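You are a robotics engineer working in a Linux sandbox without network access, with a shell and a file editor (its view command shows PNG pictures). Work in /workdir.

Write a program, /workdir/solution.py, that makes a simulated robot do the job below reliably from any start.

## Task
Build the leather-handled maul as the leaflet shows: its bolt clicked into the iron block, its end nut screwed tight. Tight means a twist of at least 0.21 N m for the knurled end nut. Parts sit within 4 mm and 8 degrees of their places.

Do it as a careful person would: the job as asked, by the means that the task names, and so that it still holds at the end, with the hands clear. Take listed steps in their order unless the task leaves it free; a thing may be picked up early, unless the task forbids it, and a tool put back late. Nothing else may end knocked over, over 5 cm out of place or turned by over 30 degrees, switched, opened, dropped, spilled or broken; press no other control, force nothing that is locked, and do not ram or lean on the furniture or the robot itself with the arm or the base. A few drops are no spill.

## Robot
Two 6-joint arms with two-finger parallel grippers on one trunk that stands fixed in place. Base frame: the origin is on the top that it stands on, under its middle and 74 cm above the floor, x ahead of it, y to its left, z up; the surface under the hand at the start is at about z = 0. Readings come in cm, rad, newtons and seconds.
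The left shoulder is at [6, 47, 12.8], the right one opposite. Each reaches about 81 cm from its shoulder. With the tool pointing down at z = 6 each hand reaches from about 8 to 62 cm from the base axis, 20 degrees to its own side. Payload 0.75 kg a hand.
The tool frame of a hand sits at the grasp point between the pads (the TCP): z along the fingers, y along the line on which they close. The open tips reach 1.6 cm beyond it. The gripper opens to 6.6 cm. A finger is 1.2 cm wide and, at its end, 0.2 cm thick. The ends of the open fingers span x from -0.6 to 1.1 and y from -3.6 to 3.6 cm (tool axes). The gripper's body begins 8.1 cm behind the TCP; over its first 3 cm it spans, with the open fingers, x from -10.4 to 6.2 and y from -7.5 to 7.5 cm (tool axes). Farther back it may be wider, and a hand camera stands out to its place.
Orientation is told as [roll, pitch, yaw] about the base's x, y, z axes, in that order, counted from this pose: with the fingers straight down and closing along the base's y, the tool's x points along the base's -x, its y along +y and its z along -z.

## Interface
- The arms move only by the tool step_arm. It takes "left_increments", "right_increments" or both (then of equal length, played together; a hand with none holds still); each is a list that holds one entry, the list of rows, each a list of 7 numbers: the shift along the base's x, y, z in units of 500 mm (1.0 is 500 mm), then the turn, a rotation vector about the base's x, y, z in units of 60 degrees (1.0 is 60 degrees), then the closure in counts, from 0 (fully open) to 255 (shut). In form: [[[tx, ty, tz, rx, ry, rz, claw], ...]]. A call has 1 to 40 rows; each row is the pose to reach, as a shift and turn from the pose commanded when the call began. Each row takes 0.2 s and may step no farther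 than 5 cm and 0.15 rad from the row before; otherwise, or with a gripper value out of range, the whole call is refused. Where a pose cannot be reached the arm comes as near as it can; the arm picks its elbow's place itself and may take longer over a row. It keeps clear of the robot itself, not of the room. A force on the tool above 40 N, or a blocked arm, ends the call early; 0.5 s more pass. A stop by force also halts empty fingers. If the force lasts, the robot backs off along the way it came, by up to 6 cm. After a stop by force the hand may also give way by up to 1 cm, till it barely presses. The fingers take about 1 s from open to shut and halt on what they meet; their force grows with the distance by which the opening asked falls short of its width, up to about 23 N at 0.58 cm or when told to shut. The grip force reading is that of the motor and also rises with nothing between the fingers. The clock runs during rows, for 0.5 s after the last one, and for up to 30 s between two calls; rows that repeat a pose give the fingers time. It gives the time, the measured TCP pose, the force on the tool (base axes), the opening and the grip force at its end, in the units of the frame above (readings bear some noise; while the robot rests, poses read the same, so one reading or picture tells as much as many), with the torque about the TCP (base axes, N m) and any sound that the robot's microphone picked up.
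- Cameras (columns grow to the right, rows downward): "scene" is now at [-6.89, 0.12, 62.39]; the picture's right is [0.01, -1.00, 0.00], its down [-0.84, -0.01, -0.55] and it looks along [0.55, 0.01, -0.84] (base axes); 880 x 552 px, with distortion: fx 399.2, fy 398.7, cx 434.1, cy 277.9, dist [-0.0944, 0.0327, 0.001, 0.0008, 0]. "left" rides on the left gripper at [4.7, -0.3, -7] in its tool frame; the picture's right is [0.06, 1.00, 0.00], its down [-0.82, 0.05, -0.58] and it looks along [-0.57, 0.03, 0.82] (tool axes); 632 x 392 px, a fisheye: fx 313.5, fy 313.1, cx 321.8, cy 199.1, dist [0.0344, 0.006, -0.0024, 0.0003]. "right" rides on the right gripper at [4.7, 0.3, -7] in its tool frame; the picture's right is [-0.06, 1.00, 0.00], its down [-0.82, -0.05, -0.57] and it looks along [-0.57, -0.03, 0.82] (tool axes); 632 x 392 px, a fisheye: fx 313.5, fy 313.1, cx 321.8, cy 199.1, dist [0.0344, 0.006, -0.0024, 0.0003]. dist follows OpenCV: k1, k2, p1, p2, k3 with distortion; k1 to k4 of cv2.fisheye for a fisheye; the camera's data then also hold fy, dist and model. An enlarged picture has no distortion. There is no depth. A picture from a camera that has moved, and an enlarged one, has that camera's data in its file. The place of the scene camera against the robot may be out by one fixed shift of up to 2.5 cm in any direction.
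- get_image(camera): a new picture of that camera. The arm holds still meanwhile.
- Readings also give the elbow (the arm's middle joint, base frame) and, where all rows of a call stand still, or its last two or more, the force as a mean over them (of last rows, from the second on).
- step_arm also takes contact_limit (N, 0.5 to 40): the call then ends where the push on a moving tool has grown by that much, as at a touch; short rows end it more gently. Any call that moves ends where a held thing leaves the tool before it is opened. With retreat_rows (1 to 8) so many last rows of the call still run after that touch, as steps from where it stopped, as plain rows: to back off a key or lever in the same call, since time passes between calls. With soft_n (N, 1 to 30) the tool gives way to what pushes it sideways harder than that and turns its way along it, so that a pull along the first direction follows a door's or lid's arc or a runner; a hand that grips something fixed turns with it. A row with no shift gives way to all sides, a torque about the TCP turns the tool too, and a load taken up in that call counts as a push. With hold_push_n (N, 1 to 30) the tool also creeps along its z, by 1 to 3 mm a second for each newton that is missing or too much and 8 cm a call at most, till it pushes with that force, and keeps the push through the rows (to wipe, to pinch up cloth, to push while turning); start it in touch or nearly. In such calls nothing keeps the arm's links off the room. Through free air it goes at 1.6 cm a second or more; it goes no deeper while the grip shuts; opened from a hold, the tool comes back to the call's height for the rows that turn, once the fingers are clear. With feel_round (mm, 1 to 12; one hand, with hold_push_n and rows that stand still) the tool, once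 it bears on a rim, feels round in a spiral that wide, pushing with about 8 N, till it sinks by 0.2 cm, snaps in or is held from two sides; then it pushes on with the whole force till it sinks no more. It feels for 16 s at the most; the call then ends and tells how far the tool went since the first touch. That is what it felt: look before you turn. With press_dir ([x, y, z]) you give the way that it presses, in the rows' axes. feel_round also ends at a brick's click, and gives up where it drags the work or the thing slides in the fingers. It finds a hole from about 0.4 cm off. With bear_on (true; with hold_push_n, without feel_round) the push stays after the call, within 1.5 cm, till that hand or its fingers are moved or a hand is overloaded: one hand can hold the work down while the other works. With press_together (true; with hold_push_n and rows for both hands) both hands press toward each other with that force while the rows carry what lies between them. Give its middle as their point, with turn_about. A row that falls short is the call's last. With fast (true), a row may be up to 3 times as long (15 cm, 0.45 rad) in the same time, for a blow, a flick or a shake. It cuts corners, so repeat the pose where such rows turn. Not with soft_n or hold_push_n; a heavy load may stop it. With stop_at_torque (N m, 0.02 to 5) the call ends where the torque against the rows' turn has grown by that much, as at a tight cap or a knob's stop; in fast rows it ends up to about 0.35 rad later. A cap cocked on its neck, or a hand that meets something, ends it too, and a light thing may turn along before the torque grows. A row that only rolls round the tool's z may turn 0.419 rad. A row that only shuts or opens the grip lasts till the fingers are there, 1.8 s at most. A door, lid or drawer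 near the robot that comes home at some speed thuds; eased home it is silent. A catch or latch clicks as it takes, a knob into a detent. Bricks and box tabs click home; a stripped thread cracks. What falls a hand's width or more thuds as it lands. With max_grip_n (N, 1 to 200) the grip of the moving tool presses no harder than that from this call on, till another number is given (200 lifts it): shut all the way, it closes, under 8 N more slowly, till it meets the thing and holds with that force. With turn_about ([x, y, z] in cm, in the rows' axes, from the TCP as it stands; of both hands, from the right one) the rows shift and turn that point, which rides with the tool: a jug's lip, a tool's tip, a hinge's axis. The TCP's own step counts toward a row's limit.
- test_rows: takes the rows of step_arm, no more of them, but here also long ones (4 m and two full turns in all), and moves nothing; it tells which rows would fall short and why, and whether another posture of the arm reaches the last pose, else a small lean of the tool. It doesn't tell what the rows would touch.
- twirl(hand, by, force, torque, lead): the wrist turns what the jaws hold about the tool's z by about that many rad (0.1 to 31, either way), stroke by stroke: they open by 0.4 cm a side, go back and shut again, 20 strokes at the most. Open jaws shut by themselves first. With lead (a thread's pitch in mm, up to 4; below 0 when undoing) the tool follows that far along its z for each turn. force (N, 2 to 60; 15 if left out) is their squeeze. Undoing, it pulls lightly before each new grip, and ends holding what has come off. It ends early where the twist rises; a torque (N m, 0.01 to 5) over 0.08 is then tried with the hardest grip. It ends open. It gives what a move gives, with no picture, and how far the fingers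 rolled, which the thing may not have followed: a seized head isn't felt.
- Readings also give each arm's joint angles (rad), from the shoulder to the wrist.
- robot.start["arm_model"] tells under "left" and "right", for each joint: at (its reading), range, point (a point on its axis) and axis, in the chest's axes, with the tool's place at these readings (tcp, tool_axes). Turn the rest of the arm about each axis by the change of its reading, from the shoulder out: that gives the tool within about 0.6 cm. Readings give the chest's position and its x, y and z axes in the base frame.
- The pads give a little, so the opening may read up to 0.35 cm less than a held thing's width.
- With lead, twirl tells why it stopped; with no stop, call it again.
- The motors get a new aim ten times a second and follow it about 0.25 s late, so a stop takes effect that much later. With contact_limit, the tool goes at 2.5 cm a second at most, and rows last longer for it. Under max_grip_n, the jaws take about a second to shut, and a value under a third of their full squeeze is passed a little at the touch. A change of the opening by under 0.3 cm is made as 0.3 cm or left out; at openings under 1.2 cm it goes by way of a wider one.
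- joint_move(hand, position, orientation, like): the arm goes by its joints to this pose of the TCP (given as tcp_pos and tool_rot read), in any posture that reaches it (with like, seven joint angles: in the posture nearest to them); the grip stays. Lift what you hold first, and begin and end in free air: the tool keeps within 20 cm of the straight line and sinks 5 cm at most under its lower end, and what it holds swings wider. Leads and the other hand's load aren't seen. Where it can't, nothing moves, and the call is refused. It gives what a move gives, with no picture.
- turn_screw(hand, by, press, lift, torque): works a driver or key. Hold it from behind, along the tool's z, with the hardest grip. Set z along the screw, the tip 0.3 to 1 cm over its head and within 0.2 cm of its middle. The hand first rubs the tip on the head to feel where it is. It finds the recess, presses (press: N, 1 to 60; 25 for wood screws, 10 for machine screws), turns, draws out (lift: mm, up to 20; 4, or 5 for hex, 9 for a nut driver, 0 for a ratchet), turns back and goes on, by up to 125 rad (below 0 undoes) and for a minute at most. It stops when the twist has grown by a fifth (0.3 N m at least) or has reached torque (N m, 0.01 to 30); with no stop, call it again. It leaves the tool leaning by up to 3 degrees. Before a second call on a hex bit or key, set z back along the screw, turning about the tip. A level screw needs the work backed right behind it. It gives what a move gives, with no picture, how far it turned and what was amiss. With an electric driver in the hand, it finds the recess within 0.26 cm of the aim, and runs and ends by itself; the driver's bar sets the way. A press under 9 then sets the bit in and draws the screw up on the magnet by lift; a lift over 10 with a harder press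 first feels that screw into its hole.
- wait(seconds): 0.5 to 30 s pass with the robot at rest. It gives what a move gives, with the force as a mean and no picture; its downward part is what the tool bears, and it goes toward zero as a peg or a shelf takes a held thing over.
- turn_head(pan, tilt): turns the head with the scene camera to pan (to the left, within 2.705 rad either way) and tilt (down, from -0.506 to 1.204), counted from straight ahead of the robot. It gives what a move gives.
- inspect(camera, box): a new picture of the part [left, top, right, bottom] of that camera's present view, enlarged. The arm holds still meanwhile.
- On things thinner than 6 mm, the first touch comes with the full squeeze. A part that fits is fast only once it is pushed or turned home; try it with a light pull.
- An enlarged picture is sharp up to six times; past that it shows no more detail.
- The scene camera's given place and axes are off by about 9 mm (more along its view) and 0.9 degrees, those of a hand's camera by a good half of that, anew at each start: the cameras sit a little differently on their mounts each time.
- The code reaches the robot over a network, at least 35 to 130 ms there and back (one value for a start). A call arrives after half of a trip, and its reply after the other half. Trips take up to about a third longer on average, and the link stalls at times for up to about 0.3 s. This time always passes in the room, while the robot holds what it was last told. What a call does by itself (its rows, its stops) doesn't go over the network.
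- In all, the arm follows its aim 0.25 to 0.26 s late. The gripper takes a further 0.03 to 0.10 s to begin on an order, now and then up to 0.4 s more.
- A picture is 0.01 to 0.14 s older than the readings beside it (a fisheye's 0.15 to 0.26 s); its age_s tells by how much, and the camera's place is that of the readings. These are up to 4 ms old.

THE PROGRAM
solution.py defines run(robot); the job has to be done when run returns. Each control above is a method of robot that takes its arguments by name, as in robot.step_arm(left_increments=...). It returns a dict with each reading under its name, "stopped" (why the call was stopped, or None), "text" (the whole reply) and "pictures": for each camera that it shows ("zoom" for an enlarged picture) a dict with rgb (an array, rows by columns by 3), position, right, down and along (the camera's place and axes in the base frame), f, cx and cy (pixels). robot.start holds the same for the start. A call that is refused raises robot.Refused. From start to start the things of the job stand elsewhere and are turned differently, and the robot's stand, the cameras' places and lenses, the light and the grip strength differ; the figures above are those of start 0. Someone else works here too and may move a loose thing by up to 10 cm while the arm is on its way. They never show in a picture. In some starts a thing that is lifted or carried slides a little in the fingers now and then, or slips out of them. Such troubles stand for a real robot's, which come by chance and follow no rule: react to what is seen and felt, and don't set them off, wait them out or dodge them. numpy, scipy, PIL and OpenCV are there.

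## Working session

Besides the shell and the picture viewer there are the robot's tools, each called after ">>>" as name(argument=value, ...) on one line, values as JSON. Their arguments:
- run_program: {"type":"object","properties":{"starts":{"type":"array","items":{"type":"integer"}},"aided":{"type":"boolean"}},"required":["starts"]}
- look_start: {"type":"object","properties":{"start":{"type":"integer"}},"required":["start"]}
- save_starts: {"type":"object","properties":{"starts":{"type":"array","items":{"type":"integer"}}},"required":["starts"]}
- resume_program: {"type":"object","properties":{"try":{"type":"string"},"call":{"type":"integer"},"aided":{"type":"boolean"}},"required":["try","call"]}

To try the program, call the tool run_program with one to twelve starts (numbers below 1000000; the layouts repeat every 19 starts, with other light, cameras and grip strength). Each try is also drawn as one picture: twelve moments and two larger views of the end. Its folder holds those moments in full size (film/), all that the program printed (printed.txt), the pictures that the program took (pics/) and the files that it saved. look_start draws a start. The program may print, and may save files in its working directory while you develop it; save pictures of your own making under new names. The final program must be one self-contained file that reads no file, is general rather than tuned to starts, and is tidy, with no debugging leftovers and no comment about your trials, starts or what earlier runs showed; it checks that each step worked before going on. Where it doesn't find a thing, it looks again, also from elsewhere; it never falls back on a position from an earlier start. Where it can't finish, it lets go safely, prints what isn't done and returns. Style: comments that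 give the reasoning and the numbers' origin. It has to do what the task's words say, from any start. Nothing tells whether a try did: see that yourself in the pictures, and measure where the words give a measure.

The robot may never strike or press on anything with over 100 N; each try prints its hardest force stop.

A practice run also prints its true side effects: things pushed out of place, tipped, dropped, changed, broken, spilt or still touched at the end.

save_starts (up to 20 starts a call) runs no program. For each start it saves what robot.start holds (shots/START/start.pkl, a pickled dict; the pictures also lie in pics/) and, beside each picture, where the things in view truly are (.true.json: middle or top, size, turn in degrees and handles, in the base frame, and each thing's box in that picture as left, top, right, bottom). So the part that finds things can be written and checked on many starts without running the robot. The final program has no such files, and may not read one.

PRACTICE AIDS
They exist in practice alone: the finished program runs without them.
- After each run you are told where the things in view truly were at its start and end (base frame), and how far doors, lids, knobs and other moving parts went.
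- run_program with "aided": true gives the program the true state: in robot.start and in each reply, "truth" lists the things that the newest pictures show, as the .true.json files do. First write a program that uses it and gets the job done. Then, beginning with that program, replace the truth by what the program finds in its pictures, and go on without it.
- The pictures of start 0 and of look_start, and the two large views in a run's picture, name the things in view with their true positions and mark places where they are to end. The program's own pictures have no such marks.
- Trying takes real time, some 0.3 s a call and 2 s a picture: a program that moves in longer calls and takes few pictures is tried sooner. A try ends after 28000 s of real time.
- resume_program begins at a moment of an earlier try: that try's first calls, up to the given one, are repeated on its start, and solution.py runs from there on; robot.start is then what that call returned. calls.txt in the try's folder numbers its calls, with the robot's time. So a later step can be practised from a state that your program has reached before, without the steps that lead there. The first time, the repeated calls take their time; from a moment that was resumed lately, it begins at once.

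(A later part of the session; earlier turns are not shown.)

```bash
cd /workdir && sed -n 1,520p src/70_job.py
```

```text
# ------------------------------------------------------------ moving, looking

# What the head looks at: first where the arms work best, then the rest of what they reach.
HEAD_SPOTS = (31, 0), (28, -27), (28, 27), (6, -24), (6, 24), (17, 0), (42, -24), (42, 24), (26, -46), (26, 46)


class Bench:
    """The two arms at the bench: moving about, finding things and taking them."""

    def __init__(self, robot):
        self.robot = robot
        self.arms = {}
        for side in ('left', 'right'):
            self.arms[side] = Arm(robot, side, self.arms)
        self.room = Room(self.arms)
        self.calibration = Calibration(self.arms)
        self.to_do = [BOLT, *STACK, NUT]
        self.maul = None
        self.head_error = np.zeros(3)  # where the hands find a thing less where the head does
        self.holder, self.held, self.in_hand = None, None, np.eye(4)  # the arm, the thing, its pose in the tool
        self.watcher = None
        self.first_views = {}  # the head's, by the spot that they show
        self.lost = {}  # for each kind of which a part has fallen or gone, where that last was
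        self.blanks = []  # each kind and place at which a hand has looked in vain
        self.vacated = []  # the poses from which standing parts were taken
        self.attempt = 0  # how often the present step has gone wrong
        self.shyness = 0.0  # cm more to keep from the robot's body, after an arm has fallen short

    def other(self, arm):
        return next(other for other in self.arms.values() if other is not arm)

    def nearest_first(self, place):
        return sorted(self.arms.values(), key=lambda arm: np.linalg.norm(place - arm.shoulder))

    # -- moving

    def check(self, arm, reply):
        """Raises if the part has left the fingers or the move was stopped."""
        if arm is self.holder and arm.opening < 2 * self.held.kind.radius - 0.7:
            self.let_go(arm)
            self.lost[self.held.kind] = apply(arm.pose, FINGER_END)
            raise Trouble('the %s slipped out of the fingers' % self.held.kind.name)
        if reply['stopped']:
            self.shyness += 0.4 * ('fell short' in reply['stopped'])
            raise Trouble(reply['stopped'])
        return reply

    def go(self, arm, pose, opening=None):
        """Takes the hand to a pose by a free way."""
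        if not arm.anchored:
            arm.anchor()
        goal = arm.solve(pose)
        path = None if goal is None else self.room.route(arm, goal)
        if path is None:
            raise Trouble('no free way for the %s arm' % arm.side)
        if arm is self.watcher:
            self.watcher = None
        return self.check(arm, arm.follow(path, opening=opening))

    def slide(self, arm, pose, speed=1.5, about=None, **options):
        """Takes the hand straight to a pose nearby."""
        path = arm.line(pose, about=about)
        if path is None:
            raise Trouble('the %s arm cannot reach' % arm.side)
        return self.check(arm, arm.follow(path, speed, **options))

    def park(self, arm):
        """High up and to its own side, where the hand hides nothing from the head."""
        place = arm.shoulder * (1, 0.62, 0) + (16, 0, 31)
        if np.linalg.norm(arm.pose[:3, 3] - place) > 4:
            self.go(arm, frame(place, hand_axes(arm.bearing(place) / 2, 0.1)))

    def rise(self, arm, to):
        """Lifts a hand to a height, drawing it in if it is stretched out."""
        inward = unit((arm.shoulder - arm.pose[:3, 3]) * (1, 1, 0))
        for by in (0, 2, 4, 8):
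            path = arm.line(moved(arm.pose, max(0, to - arm.pose[2, 3]) * UP + by * inward))
            if path is not None:
                return self.check(arm, arm.follow(path))

    def withdraw(self, arm, by):
        """Draws an open hand back from what stood between its fingers."""
        path = arm.line(moved(arm.pose, -by * unit(arm.pose[:3, 2] * (1, 1, 0.5))))
        if path is not None:
            arm.follow(path, 2.0)

    def camera_on(self, arm, target, heading, tilt, distance, off_axis=0.38):
        """The tool's pose with the target `distance` from the camera, `off_axis` rad from the tool's z."""
        axes = hand_axes(heading, tilt)
        local = arm.mount[:3, 3] + distance * np.array([-np.sin(off_axis), 0, np.cos(off_axis)])
        return frame(target - axes @ local, axes)

    def work_heading(self, arm, aside=0.5):
        """Half a radian off the arm's own line keeps its wrist bent all the way down the bolt."""
        bearing = arm.bearing(self.maul.place)
        return bearing - aside * np.sign(bearing)

    # -- looking

    def head_view(self, spot):
        """An enlarged view from the head of some 60 by 45 cm of the table."""
        wide = View(self.robot.start['pictures']['scene'])
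        sight = (*spot, 0) - wide.eye
        self.robot.turn_head(pan=float(np.arctan2(sight[1], sight[0])),
                             tilt=float(min(1.2, np.arctan2(-sight[2], np.hypot(sight[0], sight[1])))))
        half = np.minimum(wide.focal * (0.42, 0.263), wide.centre - 20)
        box = [int(v) for v in (*(wide.centre - half), *(wide.centre + half))]
        picture = self.robot.inspect(camera='scene', box=box)['pictures']['zoom']
        return View(picture, moved(camera_pose(picture), self.head_error))

    def open_to(self, view, place):
        """Whether a place is within reach, and not one where the view shows the maul."""
        return np.hypot(*place[:2]) < 62 and place[0] < 52 and not (self.maul and self.maul.hides(view.eye, place))

    def choose(self, found, wanted):
        """Of things that may be there, each with its score, the likeliest that make up the wanted kinds."""
        def doubt(entry):
            return -entry[0] + 0.15 * sum(kind is entry[1].kind and np.linalg.norm((place - entry[1].middle)[:2]) < 3
                                          for kind, place in self.blanks)

        best = []
        for score, thing in sorted(found, key=doubt):
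            if (sum(other.kind is thing.kind for _, other in best) < wanted.count(thing.kind)
                    and not any(thing.overlaps(other) for _, other in best)):
                best.append((-doubt((score, thing)), thing))
        return best

    def look_for_lost(self, kind, view, earlier, known):
        """Where a part may have fallen: where the view has changed, and best near where it was lost."""
        changes = changes_in(view, earlier)

        def allowed(place):
            return (sample(changes, view.project(place)[None, None])[0, 0] > 0.5 and self.open_to(view, place)
                    and all(np.linalg.norm((place - thing.middle)[:2]) > thing.kind.radius for thing in known))

        found = []
        for _, fit in fallen_in(view, kind, allowed):
            thing = Thing(kind, fit.pose, False)
            doubt = 0.04 * len(found) + 0.003 * np.linalg.norm((thing.middle - self.lost[kind])[:2])
            doubt += 0.25 * (thing.middle[0] > self.room.clear_to)  # it may be one of the leaflet's drawings
            if len(found) < 4 and not any(thing.overlaps(other) for _, other in found):
                found.append((fit.support - doubt, thing))
        note('lost', kind.name, [(round(float(s), 2), t.middle.round(1).tolist(), round(np.degrees(lean_of(t.pose)))) for s, t in found])
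        return found

    def survey(self):
        """Finds the block and the parts that are still to go on, with the head."""
        for arm in self.arms.values():
            self.park(arm)
        fresh = {} if self.first_views else {spot: self.head_view(spot) for spot in HEAD_SPOTS}
        self.first_views.update(fresh)
        wanted = [BLOCK] + self.to_do[self.holder is not None:]
        found = []
        for count, spot in enumerate(HEAD_SPOTS, 1):
            view = fresh.get(spot) or self.head_view(spot)
            found += [(score, thing) for score, thing in things_in(view, self.maul)
                      if thing.kind is BLOCK or self.open_to(view, thing.place)]
            for kind in [kind for kind in self.lost if kind in wanted]:
                known = [thing for score, thing in self.choose(found, wanted)
                         if score > 0.62 and thing.kind not in (kind, BLOCK)]
                found += self.look_for_lost(kind, view, self.first_views[spot], known)
            sure = sum(score > 0.6 or thing.kind is BLOCK for score, thing in self.choose(found, wanted))
            if sure == len(wanted) and (count >= 3 or not self.lost):
                break
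        # Failing all else, a part may be where it last was, or behind the maul: a hand will look there.
        guesses = [(0.45, thing.kind, thing.middle) for thing in self.room.things if thing is not self.maul]
        for kind, place in self.lost.items():
            behind = self.maul.place + 9 * unit((self.maul.place - view.eye) * (1, 1, 0))
            guesses += [(0.45, kind, place), (0.4, kind, behind)]
        found += [(score, Thing(kind, frame(place * (1, 1, 0)), False)) for score, kind, place in guesses]
        best = self.choose(found, wanted)
        note('survey', [(t.kind.name[:5], round(float(s), 2), t.place.round(1).tolist()) + ('lying',) * (not t.standing) for s, t in best])
        block = next((thing for _, thing in best if thing.kind is BLOCK), self.maul)
        if block is None:
            raise Trouble('the iron block is not to be seen')
        self.maul = self.maul or Maul(block.pose)
        # The head is good to 2 cm; within that, the hands know better.
        if np.linalg.norm(block.place - self.maul.place) > 2.5:
            self.maul.pose = block.pose
        self.room.things = [self.maul, *(thing for _, thing in best if thing.kind is not BLOCK)]
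        for score, thing in best:
            if thing.standing and score > 0.6:
                self.room.widen(thing)
        self.room.widen(self.maul)

    def examine(self, thing):
        """Looks from above for a part that may lie any way; gives it as found."""
        def near(place):
            return np.linalg.norm((place - thing.middle)[:2]) < 4.5 + 0.35 * thing.kind.height

        arm, looks, best = self.nearest_first(thing.place)[0], [], None
        self.park(self.other(arm))
        sides = [(-0.8, 0.2), (0.9, 0.3), (0, 0), (0, 0.45), (2.2, 0.2), (-2.2, 0.2), (0.5, 0.7), (-0.5, 0.7),
                 (1.6, 0.1), (-1.6, 0.1)]
        for aside, tilt in np.roll(sides, -(self.attempt // 3), 0):
            poses = [self.camera_on(arm, thing.middle, arm.bearing(thing.place) + aside, tilt, distance, 0.5)
                     for distance in (21, 25)]
            pose = next((pose for pose in poses if self.room.allows(arm, pose, 2.5)), None)
            if pose is None or len(looks) == 4 or best and best.support > 0.6:
                continue
            self.go(arm, pose, FULL_OPENING)
            view = arm.look([thing.middle], 7.3 + 0.1 * thing.kind.height)
            fits = fallen_in(view, thing.kind, near, arm.fingers(0.1))
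            looks.append([(merit, fit, view.eye) for merit, fit in fits[:12]])
            best = seen_twice(thing.kind, looks)
            note('examine', thing.kind.name, [(round(float(m), 1), round(float(f.support), 2), f.pose[:3, 3].round(1).tolist(), round(np.degrees(lean_of(f.pose)))) for m, f, p in looks[-1][:1]], best and (round(float(best.support), 2), best.pose[:3, 3].round(1).tolist(), round(np.degrees(lean_of(best.pose)))), truth(self.robot, thing.kind.name.split()[0 if thing.kind.shape is RING else -1] + (' l' if thing.kind.shape is RING else '')))
        found = best and Thing(thing.kind, best.pose, False)
        if found and best.support > 0.6:  # a tray's corner or a drawing on the leaflet gets up to 0.55
            self.blanks.pop()
        elif not found or best.support < 0.48 or found.middle[0] > self.room.clear_to:
            raise Trouble('the %s is not where it seemed to be' % thing.kind.name)
        return found

    def see(self, arm, thing, reach, landmark=False):
        """Looks for a thing within `reach` of where it is believed; gives the view if it is there."""
        view = arm.look(thing.points(), 0.7 * reach + 0.6)
        lean = 0.06 if reach > 2 else 0.02
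        fit = find(view, thing.shape, thing.pose, [reach] * 3 + [lean, lean, 1e-3 if thing.standing else lean], reach,
                   min(reach, 1.5), arm.fingers(0.1), (24, 12, 6, 3, 2.5) if thing.kind is BLOCK else (12, 6, 3, 2.5))
        note('see', thing.kind.name, fit.support, difference(thing.pose, fit.pose)[:3], 'z', fit.pose[2, 3] - thing.floor, 'lean', np.degrees(lean_of(fit.pose)))
        if fit.support < 0.4:
            return None
        if thing.standing:
            self.calibration.add(arm, fit, thing.floor, landmark)
            fit.pose[:3, :3] = thing.pose[:3, :3]
        elif thing.kind is BOLT:  # too thin for its size to tell how far off it is
            sight = unit(fit.pose[:3, 3] - view.eye)
            fit.pose[:3, 3] += sight * (sight @ (thing.place - fit.pose[:3, 3]))
        thing.pose, view.pose = fit.pose, arm.pose @ arm.mount
        return view

    def see_block(self, arm, looks, landmark=False):
        """Looks at the block and its socket from several sides; gives the number of good looks."""
        seen = 0
        for aside, tilt, distance in ((0, 0.35, 24), (0.8, 0.6, 19), (0.5, 0.3, 28), (-0.6, 0.5, 27), (-0.7, 0.7, 19),
                                      (0.3, 0.6, 22), (-0.3, 0.45, 21)):
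            poses = [self.camera_on(arm, self.maul.place + 2 * UP, self.work_heading(arm, aside), tilt + more, distance)
                     for more in (0, 0.15, 0.3)]
            pose = next((pose for pose in poses if self.room.allows(arm, pose, 3)), None)
            if pose is None or seen == looks:
                continue
            self.go(arm, pose, FULL_OPENING)
            view = self.see(arm, self.maul, 4.5 if seen < 2 else 2.0, landmark)
            if view is not None:
                seen += 1
            if view is not None and not self.maul.parts:
                starts = [self.maul.pose @ frame(axes=rotation(yaw * UP)) for yaw in np.arange(6) * np.pi / 18]
                fit = max((Fit(view, hexagon(SOCKET_FLATS, BOSS_TOP), start, [0.04] * 3 + [0.003, 0.003, 0.15],
                               arm.fingers(0.1)) for start in starts), key=lambda fit: fit.support)
                note('socket', fit.support, np.degrees(wrap(yaw_of(fit.pose), np.pi / 3)))
                self.maul.pose = frame(self.maul.place, rotation(yaw_of(fit.pose) * UP))
        return seen

    def block_by_head(self, spot):
        """Where the head sees the block, with the hands out of its way."""
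        for arm in self.arms.values():
            self.park(arm)
        for _, thing in things_in(self.head_view(spot), self.maul):
            if thing.kind is BLOCK:
                return thing.place
        raise Trouble('the iron block is not to be seen')

    def calibrate(self):
        """Finds where each hand truly is, and by how much the head is out; for that the block has to stay put."""
        self.calibration.forget_landmark()
        spot = tuple(self.maul.place[:2])
        by_head = self.block_by_head(spot)
        self.maul.place[:] = by_head
        for arm in self.nearest_first(self.maul.place)[::-1]:
            self.park(self.other(arm))
            if self.see_block(arm, 5, landmark=True) < 3:
                raise Trouble('the %s hand does not find the block' % arm.side)
            note('offsets', arm.side, np.degrees(arm.offsets), self.maul.place)
        shift = np.linalg.norm(self.block_by_head(spot) - by_head)
        note('block by head', by_head, shift)
        if shift > 0.5:  # two looks from the head agree within 2 mm
            raise Trouble('the block has been moved')
        change = (self.maul.place - by_head) * (1, 1, 0)
        self.head_error = self.head_error + change
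        for thing in self.room.things:
            if thing is not self.maul:
                thing.place[:] += change

    # -- taking

    def awkwardness(self, arm, grasp, thing):
        """Of a pose with the fingers round a thing, with the way in and out; infinite if it cannot be taken."""
        joints = arm.solve(grasp)
        if joints is None:
            return np.inf
        paths = [arm.line(moved(grasp, shift), joints) for shift in (-6 * grasp[:3, 2], 7 * UP)]
        if any(path is None for path in paths):
            return np.inf
        path = np.vstack(paths)
        gaps = self.room.gaps(arm, path, thing.kind.opening, [thing], floor=-10).min(0)
        room, own = min(gaps[0] + 1.3, *gaps[1:-1]), gaps[-1] - self.shyness
        if room < 0.4 or gaps[0] < 0.15 or own < 0:
            return np.inf
        slack = np.minimum(path - arm.limits[0], arm.limits[1] - path).min()
        return (2 * max(0, 2 - room) + 2.5 * max(0, 2.8 - own)  # little room, for an arm that strays by 1 cm
                + 20 * (own < 0.8)  # the arm may well stop short of that
                + 5 * max(0, 0.6 - path[:, 4].min()) + 4 * max(0, 0.2 - slack)  # a straight wrist, a joint at its end
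                + 0.5 * abs(wrap(heading_of(grasp) - self.work_heading(arm)))  # a long way round to the bolt
                + 0.3 * np.abs(path[:, 3]).max())

    def plan_grasp(self, arm, thing):
        """The heading and lean with which the arm takes a thing most easily; None if it cannot.

        A part that has fallen is taken so that it can go straight on the bolt,
        the hand leaning more there. One that is upside down has to be turned over
        first, and one at the arm's foot, which only a hand that leans back reaches, moved away.
        """
        kind, plans = thing.kind, []
        tilts = list(zip(kind.tilts, (0, 2, 4)))
        if not thing.standing:
            tilts += zip(np.radians([55, 62, 70]), (1, 1.5, 2.5))
        if not thing.standing and kind is not BOLT:
            tilts += zip(np.radians([78, -12, -6, 105, 120, 135, 150]), (4, 18, 18, 20, 21, 22, 23))
        for end_up in [thing] + [thing.reversed()] * (kind.reversible and not thing.standing):
            for tilt, penalty in tilts:
                for heading in np.radians(np.arange(0, 360, 4)):
                    grasp = end_up.grasp(heading, tilt)
                    slant = abs(grasp[2, 1])
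                    if grasp[2, 2] < -0.5 and slant < 0.4:  # the fingers point down, and the jaws are about level
                        cost = penalty + 8 * slant + self.awkwardness(arm, grasp, thing)
                        plans.append((cost, heading, tilt, end_up.pose))
        cost, heading, tilt, thing.pose = min(plans, key=lambda plan: plan[0], default=(np.inf, 0, 0, thing.pose))
        note('plan', arm.side, thing.kind.name, cost, np.degrees(wrap(heading - arm.bearing(thing.place))), np.degrees(tilt))
        return (heading, tilt) if cost < np.inf else None

    def watch(self, arm):
        """Sets a hand where its camera has the whole bolt in view, about square to the other's."""
        if arm is self.watcher:
            return
        self.park(self.other(arm))
        heading = self.work_heading(self.other(arm))
        poses = [self.camera_on(arm, self.maul.place + 13 * UP, heading - apart * np.sign(heading), tilt, 25, 0.6)
                 for apart in np.roll((1.85, 1.6, 2.1), -(self.attempt // 2)) for tilt in (0.55, 0.75)]
        self.go(arm, next((pose for pose in poses if self.room.allows(arm, pose, 3)), poses[0]), FULL_OPENING)
        self.watcher = arm

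    def fetch(self, kind):
        """Takes a part of that kind; after trouble, a hand first has a good look at it."""
        def room_for(thing):
            return min(26, *(np.linalg.norm(thing.place - arm.shoulder) for arm in self.arms.values()))

        # Of two alike, first one that has fallen, else the one that is less cramped by an arm's foot.
        things = sorted((thing for thing in self.room.things if thing.kind is kind),
                        key=lambda thing: (thing.standing, -room_for(thing)))
        for thing in things:
            self.blanks.append((kind, thing.middle))  # till a hand has it, or has seen it clearly
            if self.attempt or not thing.standing:
                self.lost.setdefault(kind, thing.middle)
                index, thing = self.room.things.index(thing), self.examine(thing)
                self.room.things[index] = thing
                self.room.widen(thing)
            if self.reach_for(thing):
                return
            self.make_room(thing)
        self.lost.setdefault(kind, self.maul.place)
        raise Trouble('no %s can be reached' % kind.name)

    def reach_for(self, thing):
        """Takes a thing with the nearer hand that can, the other one watching the bolt; tells whether one can."""
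        for arm in self.nearest_first(thing.place):
            self.watch(self.other(arm))
            plan = self.plan_grasp(arm, thing)
            if plan is not None:
                self.take(arm, thing, plan)
                return True
        return False

    def free(self, kind, poses):
        """Those of the poses at which a part would stand with room for a finger all round."""
        return [pose for pose in poses if all(Thing(kind, pose).gap_to(other) > 1.5 for other in self.room.things)]

    def make_room(self, thing):
        """Sets a part that leaves no room for a finger beside a thing to where another has stood."""
        for part in sorted(self.room.things, key=thing.gap_to):
            if part.standing and part not in (thing, self.maul) and thing.gap_to(part) < 2.5:
                free = self.free(part.kind, self.vacated)
                if free and self.reach_for(part):
                    part.pose = min(free, key=lambda pose: np.linalg.norm(pose[:3, 3] - part.place))
                    self.put_back(self.holder)
                    raise Trouble('the %s was in the way' % part.kind.name)

    def take(self, arm, thing, plan):
        """Closes in on a thing, looking from 6 and from 3 cm, then grips and lifts it."""
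        kind = thing.kind

        def short_of_grasp(by):
            grasp = thing.grasp(*plan)
            return moved(grasp, -by * grasp[:3, 2])

        for _ in range(3):  # the plan was made for where the head saw the thing
            cost = self.awkwardness(arm, thing.grasp(*plan), thing)
            self.go(arm, short_of_grasp(6), FULL_OPENING)
            if self.see(arm, thing, 3.0 if thing.standing else 1.0) is None:
                raise Trouble('the %s is not where it was' % kind.name)
            if self.awkwardness(arm, thing.grasp(*plan), thing) < cost + 1.5:
                break
            plan = self.plan_grasp(arm, thing)
            if plan is None:
                raise Trouble('the %s is out of reach' % kind.name)
        self.slide(arm, short_of_grasp(3.0))
        if self.see(arm, thing, 0.8) is None:
            raise Trouble('the %s is not where it was' % kind.name)
        self.slide(arm, short_of_grasp(0), 1.0, opening=kind.opening)
        self.in_hand = np.linalg.inv(arm.pose) @ thing.pose
        note('miss', difference(short_of_grasp(0), arm.pose)[:3])
        arm.grip(0)
        note('took', kind.name, np.degrees(plan), 'gap', arm.opening, 'squeeze', self.robot.last[arm.side + '_finger_force'])
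        if not -0.6 < arm.opening - 2 * kind.radius < 0.3:  # the pads give by up to 0.35 cm
            raise Trouble('the fingers missed the %s' % kind.name)
        self.holder, self.held = arm, thing
        self.room.things.remove(thing)
        self.lost.pop(kind, None)
        self.blanks = []
        if thing.standing and kind is not BOLT:
            self.vacated.append(thing.pose)
        heights = np.arange(kind.radius / 2, kind.height, max(kind.radius, 1.5))
        arm.load = np.c_[apply(self.in_hand, np.outer(heights, UP)), np.full(len(heights), kind.radius)]
        self.lift(arm)
        if plan[1] < 0:  # to the table between the arm's foot and the mast, where the trays don't reach
            thing.pose = self.free(kind, [frame(arm.shoulder * (1, 0.55, 0)), *self.vacated])[0]
        if not 0 < plan[1] < np.pi / 2:
            self.put_back(arm)
            raise Trouble('the %s had to be set down for a better hold' % kind.name)

    def lift(self, arm):
        """Lifts the held part. A tall one may slide far down and yet stay in the fingers.
        The hand then goes back with its grip eased, so that the part's stand pushes it up again."""
        grasp, in_hand = arm.pose, self.in_hand
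        self.slide(arm, moved(grasp, 7 * UP), 1.0)
        for _ in range(2):
            if self.held.kind.height < 3 or self.find_in_hand(arm):
                return
            print('The %s has slid in the fingers.' % self.held.kind.name)
            self.in_hand = in_hand
            try:
                self.slide(arm, grasp, 0.6, touching=True, max_grip_n=5)  # enough for the 300 g of the core
            finally:
                arm.grip(0, max_grip_n=200)
            note('pushed back', difference(grasp, arm.pose)[:3], self.robot.last[arm.side + '_wrist_force'], self.robot.last[arm.side + '_finger_force'])
            self.slide(arm, moved(grasp, 7 * UP), 1.0)

    def find_in_hand(self, arm):
        """Finds the held thing anew, and tells whether that is sure. It may have slid by up to 1 cm,
        or swung about the line between the fingertips."""
        kind, pose, fits = self.held.kind, arm.pose @ self.in_hand, []
        view = arm.look(apply(pose, [0 * UP, min(kind.height, 5) * UP]), 1.2 + max(kind.radius, 1))
        for swing in (0, -0.1, 0.1, -0.22, 0.22, -0.38, 0.38):
            swung = moved(pose, turn=swing * arm.pose[:3, 1], about=apply(arm.pose, TIP_CORNER))
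            fits += [find(view, Group(*kind.in_hand), swung @ frame(axes=rotation(yaw * UP)),
                          [0.6] * 3 + [0.06, 0.06, 0.2], 0.9, 0.9, arm.fingers(0.08), (12, 6, 3, 2.5))
                     for yaw in np.arange(4 if kind is BOLT else 1) * np.pi / 12]
            fit = max(fits, key=lambda fit: fit.support)
            if fit.support > 0.6:
                break
        # The bolt's shank fits anywhere along its length, so it is the head that counts.
        support = Fit(view, kind.in_hand[0], fit.pose, [0.03] * 3 + [0.01] * 3, arm.fingers(0.08), [2.5]).support
        note('in hand', fit.support, support, len(fits), difference(pose, fit.pose)[:3], np.degrees(difference(pose, fit.pose)[3:]))
        if support > (0.45 if kind is BOLT else 0.35):
            self.in_hand = np.linalg.inv(arm.pose) @ fit.pose
        return support > 0.57

    def put_back(self, arm):
        """Lets the held part down where it was taken from, as upright and as low as the hand can bring it."""
        thing, plans = self.held, []
        corners = apply(self.in_hand, thing.kind.bare.corners())
        ground, hand = thing.kind.ground(thing.pose), hand_balls(thing.kind.opening)
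        least = np.where(hand[:, 3], TRAY_RIM + 0.3, ground + 0.1) + hand[:, 3]  # only the fingers go under a rim
        for tilt in np.radians([-6, 30, 38, 45, 55, 65, 75, 85, 95]):
            for heading in np.radians(np.arange(0, 360, 15)):
                pose = frame(axes=hand_axes(heading, tilt))
                pose[:2, 3] = (thing.middle - apply(pose, corners.mean(0)))[:2]
                pose[2, 3] = ground + 0.1 - apply(pose, corners)[:, 2].min()
                drop = max(0, (least - apply(pose, hand[:, :3])[:, 2]).max())
                pose, lean = moved(pose, drop * UP), lean_of(pose @ self.in_hand)
                # A flat part falls back on its underside from up to about 1 rad.
                plans.append((5 * lean + 40 * max(0, lean - 0.9) + drop + self.awkwardness(arm, pose, thing), pose))
        cost, pose = min(plans, key=lambda plan: plan[0])
        note('put back', cost, pose[:3, 3], np.degrees(lean_of(pose @ self.in_hand)))
        if cost == np.inf:
            raise Trouble('there is no room to put the %s down' % thing.kind.name)
        self.go(arm, moved(pose, 7 * UP))
        with suppress(Trouble):  # a part that has slid in the fingers lands early, and is let go there
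            self.slide(arm, pose, 1.0, touching=True, contact_limit=20)
        self.let_go(arm)
        self.lost[thing.kind] = thing.middle
        self.slide(arm, moved(arm.pose, -6 * pose[:3, 2]))

    def let_go(self, arm):
        self.holder, arm.load = None, np.empty((0, 4))
        arm.grip(self.held.kind.opening)


# ------------------------------------------------------------------- building


class Job(Bench):
    """The leaflet's steps, one part after another."""

    def __init__(self, robot):
        super().__init__(robot)
        self.axis = {}  # for each arm, the foot of the bolt's axis where that arm finds it
        self.threading = None  # the arm that has brought the next part to the bolt
        self.gap = 0.0  # under the nut
        self.twist = 0.0  # the most that the nut has taken

    def set_axis(self):
        self.axis = {side: frame(self.maul.place * (1, 1, 0), rotation(yaw_of(self.maul.pose) * UP))
                     for side in self.arms}

    # -- poses on the bolt's axis

    def on_axis(self, arm, height, heading=None, keyed=False):
        """The tool's pose that has the held thing on the axis, its underside at `height`."""
        axis = self.axis[arm.side]
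        yaw = yaw_of(np.linalg.inv(axis) @ arm.pose @ self.in_hand)
```

```bash
cd /workdir && cat src/50_parts.py && grep -n "TIP_CORNER\|FINGER_END" src/*.py && cat tmp/foot4.py
```

```text
# --------------------------------------------------------------------- parts
# Sizes as measured in enlarged pictures; each frame sits in the middle of the underside.

TRAY_FLOOR = 0.4
TRAY_RIM = 1.7
BOSS_TOP, SOCKET_FLOOR = 3.5, 2.2
BOLT_LENGTH, BOLT_RADIUS, HEAD_HEIGHT = 20.5, 0.5, 1.3
BOLT_TOP = SOCKET_FLOOR + BOLT_LENGTH
STACK_FOOT = 3.6  # the first plate's underside
PITCH, LEAD_IN = 0.15, 0.2  # of the thread, and how far the nut slips on before that takes
TIGHT = 0.21  # N m, as the task asks


def disc(radius, bottom, top):
    return Turned([(0, bottom), (radius, bottom), (radius, top), (0, top)])


def shaft(bottom, top=BOLT_LENGTH):
    """The bolt between two heights. Its last 2.7 cm are threaded, which makes it a little thinner."""
    thread = BOLT_LENGTH - 2.7
    profile = [(BOLT_RADIUS, z) for z in (bottom, min(top, thread)) if bottom < thread]
    if top > thread:
        profile += [(0.46, max(bottom, thread)), (0.46, top - 0.2), (0.48, top - 0.12), (0.38, top), (0, top)]
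    return Turned(profile)


IRON = Turned([(0, 0), (5.9, 0), (6.2, 0.3), (6.2, 1.9), (5.9, SOCKET_FLOOR), (0, SOCKET_FLOOR)])
BOSS = disc(1.8, SOCKET_FLOOR, BOSS_TOP)
SOCKET_FLATS = 1.76
HEAD = Prism(1.7, HEAD_HEIGHT)
BOLT_FOOT = Turned([(0, 0), (0.92, 0), (0.92, HEAD_HEIGHT), (BOLT_RADIUS, HEAD_HEIGHT), (BOLT_RADIUS, 7)])
WHOLE_BOLT = Group(BOLT_FOOT, shaft(BOLT_FOOT.height))
CUP = Turned([(0, 0), (1.4, 0), (1.4, 1.3), (1.1, 1.3), (1.1, 1.29)])  # on the tray; the bolt stands in it


class Kind:
    """A kind of part: its shape, its colour, and how a hand takes it.

    `colour` is red over green, green over blue, and green over a tray's, on
    the circle `face` (radius, height) of its top.
    `hold` is the height of the fingertips' lowest corner over its underside.
    `tilts` are the leans of the hand (degrees), the best first. The bolt has
    to pass in front of the hand, and clears its housing from 55 degrees on;
    flat parts allow no such lean, or the hand's camera would meet the tray.
    """

    def __init__(self, name, shape, colour, face, hold, tilts, reversible=False,
                 radius=None, height=None, bare=None, in_hand=None):
        self.name, self.shape, self.colour, self.face = name, shape, colour, face
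        self.hold, self.tilts = hold, np.radians(tilts)
        self.radius = shape.radius if radius is None else radius
        self.height = shape.height if height is None else height
        self.bare = shape if bare is None else bare  # as it looks out of its holder
        self.in_hand = [shape] if in_hand is None else in_hand  # what the hand's camera sees of it, from below up
        self.reversible = reversible  # the same either way up
        self.opening = min(FULL_OPENING, 2 * self.radius + 1.8)  # of the fingers that go round it

    def ground(self, pose):
        """The height of its lowest point."""
        return apply(pose, self.bare.corners())[:, 2].min()


BRASS = 1.47, 2.05, 1.0
RING = tube(1.7, 1.6, 0.04, grooves=(0.4, 0.8, 1.2))
BLOCK = Kind('iron block', Group(IRON, BOSS), (0.94, 0.95, 1.0), (4.5, 2.2), 0, [],
             radius=6.2, height=BOSS_TOP, bare=IRON)
BOLT = Kind('bolt', Group(CUP, shaft(HEAD_HEIGHT, 6)), (1.03, 0.99, 1.0), (1.25, 1.3), 2.3, [55],
            radius=BOLT_RADIUS, height=BOLT_LENGTH, bare=BOLT_FOOT, in_hand=[HEAD, shaft(HEAD_HEIGHT, 7)])
PLATE = Kind('end plate', tube(2.6, 0.9, 0.1), BRASS, (1.8, 0.9), 0.15, [47, 38, 30], True)
CORE = Kind('core weight', tube(1.55, 5.4, 0.2), (1.19, 1.02, 1.2), (1.0, 5.4), 2.0, [55], True)
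NYLON = Kind('nylon head', tube(2.8, 5.6, 0.2, bore=1.6), (1.07, 1.08, 2.9), (2.1, 5.6), 2.0, [55], True)
FERRULE = Kind('ferrule', bored([(2.2, 0), (2.2, 0.6), (1.7, 1.5)]), (1.1, 1.03, 1.35), (1.2, 1.5), 0.12, [45, 38, 30])
TAN = Kind('tan ring', RING, (1.39, 1.77, 1.7), (1.2, 1.6), 0.35, [45, 38, 30], True)
BLACK = Kind('black ring', RING, (1.18, 1.05, 0.48), (1.2, 1.6), 0.35, [45, 38, 30], True)
RED = Kind('red ring', RING, (3.5, 1.1, 0.46), (1.2, 1.6), 0.35, [45, 38, 30], True)
POMMEL = Kind('pommel', bored([(1.7, 0), (2, 0.4), (2, 1.2), (1.9, 1.3)]), BRASS, (1.3, 1.3), 0.35, [45, 38, 30])
NUT = Kind('end nut', Turned([(0.5, 0.07), (0.5, 0.06), (0.56, 0), (1.45, 0), (1.45, 1.6), (0, 1.9)]),
           BRASS, (1.2, 1.6), 0.4, [45, 38, 30])

# The leaflet's steps 3 to 13, from the block up.
STACK = [PLATE, CORE, NYLON, PLATE, FERRULE, TAN, BLACK, RED, BLACK, TAN, POMMEL]
KINDS = [BLOCK, BOLT, *STACK, NUT]


class Thing:
    """A part where it was last seen. One that is not `standing` as it was laid out may lie any way."""

    def __init__(self, kind, pose, standing=True):
        self.kind, self.pose, self.standing = kind, pose, standing
        self.shape = kind.shape if standing else kind.bare
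        self.floor = pose[2, 3]  # the height of what it stands on

    @property
    def place(self):
        return self.pose[:3, 3]

    @property
    def middle(self):
        return apply(self.pose, self.kind.bare.height / 2 * UP)

    def pillars(self):
        """Upright cylinders (middle, radius, top) that hold it."""
        radius, height = self.kind.radius, self.kind.height
        if self.standing:
            return [(self.place[:2], radius, self.place[2] + height)]
        axis = apply(self.pose, np.outer(np.linspace(0, height, int(height / 2) + 2), UP))
        return [(point[:2], radius, point[2] + radius * np.sin(lean_of(self.pose))) for point in axis]

    def gap_to(self, other):
        return min(np.linalg.norm(a - b) - r - s for a, r, _ in self.pillars() for b, s, _ in other.pillars())

    def overlaps(self, other):
        """Whether the two cannot both be there; the bolt counts with its cup."""
        apart = np.linalg.norm((self.middle - other.middle)[:2])
        return apart < max(self.kind.radius, 1.4) + max(other.kind.radius, 1.4) - 0.3

    def points(self):
        """Corners of a box round its lowest 6 cm, to aim a camera at."""
        r, h = max(self.kind.radius, 1.4), min(self.kind.height, 6)
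        return apply(self.pose, [(x, y, z) for x, y in ((r, 0), (0, r), (-r, 0), (0, -r)) for z in (0, h)])

    def reversed(self):
        """The same part, its other end taken for the underside."""
        return Thing(self.kind, self.pose @ frame(self.kind.height * UP, FINGERS_DOWN), False)

    def grasp(self, heading, tilt):
        """The tool's pose for taking it; the heading and the lean are in the part's own frame.

        The jaws close in toward their tips, so they touch a little beyond
        the part's axis; that is where the tips' corner goes. A hand that leans
        back is reaching toward its own foot: it pinches 24 degrees off the middle, which friction allows.
        """
        axes, hold = hand_axes(heading, tilt), self.kind.hold * UP
        if self.kind is BOLT:  # a hand that leans more holds it higher, to keep its camera off the table
            hold += 4 * (tilt - BOLT.tilts[0]) * UP
        beyond = 0.1 + 0.07 * self.kind.radius if tilt > 0 else 0.4 * self.kind.radius
        ahead = beyond * np.array([np.cos(heading), np.sin(heading), 0])
        grasp = self.pose @ frame(hold + ahead - axes @ TIP_CORNER, axes)
        if self.standing:
            return grasp
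        # What rolls comes to rest against a rim, so the tips stay over that if they can.
        lowest = max(min(TRAY_RIM + 0.1, apply(self.pose, hold)[2] - 0.3), self.kind.ground(self.pose) + 0.12)
        tips = np.vstack([finger_corners(2 * self.kind.radius, side, [0]) for side in (1, -1)])
        return moved(grasp, max(0, lowest - apply(grasp, tips)[:, 2].min()) * UP)


class Maul(Thing):
    """The block and what is on it so far."""

    def __init__(self, pose):
        super().__init__(BLOCK, pose)
        self.parts = []  # the kind of each, and the height of its underside

    @property
    def top(self):
        """Of the stack on the bolt."""
        return max([STACK_FOOT] + [foot + kind.height for kind, foot in self.parts[1:]])

    def seat(self, kind):
        """The height of the next part's underside. The nylon head goes over the core, down to the same plate."""
        return SOCKET_FLOOR if kind is BOLT else self.parts[-1][1] if kind is NYLON else self.top

    def add(self, kind):
        self.parts.append((kind, self.seat(kind)))
        self.shape = Group(IRON, BOSS, *(kind.shape.raised(foot) for kind, foot in self.parts[1:4]))

    def post(self, level):
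        """The shapes that stand on the axis from 5 cm under `level` up, in a frame at that level."""
        shapes = [kind.shape.raised(foot - level) for kind, foot in self.parts[1:] if foot + kind.height > level - 5]
        return shapes + [shaft(max(level - 6, self.top) - SOCKET_FLOOR).raised(SOCKET_FLOOR - level)]

    def pillars(self):
        return [(self.place[:2], kind.radius, foot + kind.height) for kind, foot in [(BLOCK, 0), *self.parts]]

    def hides(self, eye, place):
        """Whether a place lies behind what is on the block, or within 1 cm of that."""
        solids = [(disc(radius, 0, top).corners() + (*middle, 0), 1.0) for middle, radius, top in self.pillars()[1:]]
        return hidden_by(solids, eye, place[None])[0]


src/40_arm.py:10:FINGER_END = np.array([0.4, 0.0, 1.575])  # midway between the fingertips, tool axes
src/40_arm.py:11:TIP_CORNER = np.array([0.887, 0.0, 1.575])  # the tips' corner on the camera's side: the lowest of a leaning hand
src/40_arm.py:24:    x = TIP_CORNER[0] + 0.204 * back if camera_side else -0.088 - 0.362 * back
src/40_arm.py:26:    return x, side * y, TIP_CORNER[2] - back
src/40_arm.py:186:        strain = push @ self.jacobian(path[-1], apply(poses[-1], FINGER_END))[:3] / 100 / STIFFNESS
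src/50_parts.py:138:        grasp = self.pose @ frame(hold + ahead - axes @ TIP_CORNER, axes)
src/60_room.py:43:            lever = np.cross(tool[:3, :3].T, pose[:3, 3] - apply(tool, FINGER_END)).T
src/60_room.py:55:            arm.mount = moved(arm.mount, turn=turn, about=FINGER_END)
src/70_job.py:41:            self.lost[self.held.kind] = apply(arm.pose, FINGER_END)
src/70_job.py:453:            swung = moved(pose, turn=swing * arm.pose[:3, 1], about=apply(arm.pose, TIP_CORNER))
src/70_job.py:719:            self.in_hand = np.linalg.inv(frame(0.8 * UP - axes @ FINGER_END, axes))
src/70_job.py:729:        poses = [moved(pose, turn=-more * pose[:3, 1], about=apply(pose, FINGER_END)) for more in (0, 0.1, 0.2, 0.35)]
src/70_job.py:777:        self.slide(arm, self.over_nut(arm), about=apply(arm.pose, FINGER_END))
import sys; sys.path.insert(0,'/workdir')
from t_plan import *
import re
offs=[]
for f in sorted(glob.glob('runs/035*/notes.txt')):
    m=re.findall(r'offsets right \[([^\]]*)\]',open(f).read())
    if m: offs.append(tuple(float(x) for x in m[-1].split()))
job=world(11); job.survey(); arm=job.arms['right']; job.watch(job.arms['left'])
job.room.things=[job.maul]
b=np.radians(26); out=np.array([np.cos(b),np.sin(b),0])
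N=[]; lib.note=lambda *a: N.append(a)
for o in offs:
    arm.offsets=np.radians(o); r=[]
    for d in (10,10.6,11.3,12,13,14):
        th=Thing(POMMEL,frame(arm.shoulder*(1,1,0)+d*out),False); t=time.time()
        job.plan_grasp(arm,th); r.append('%.1f: c%.0f h%.0f t%.0f'%(d,*N[-1][3:]))
    print(o,' | '.join(r),'%.1fs'%(time.time()-t),flush=True)
```

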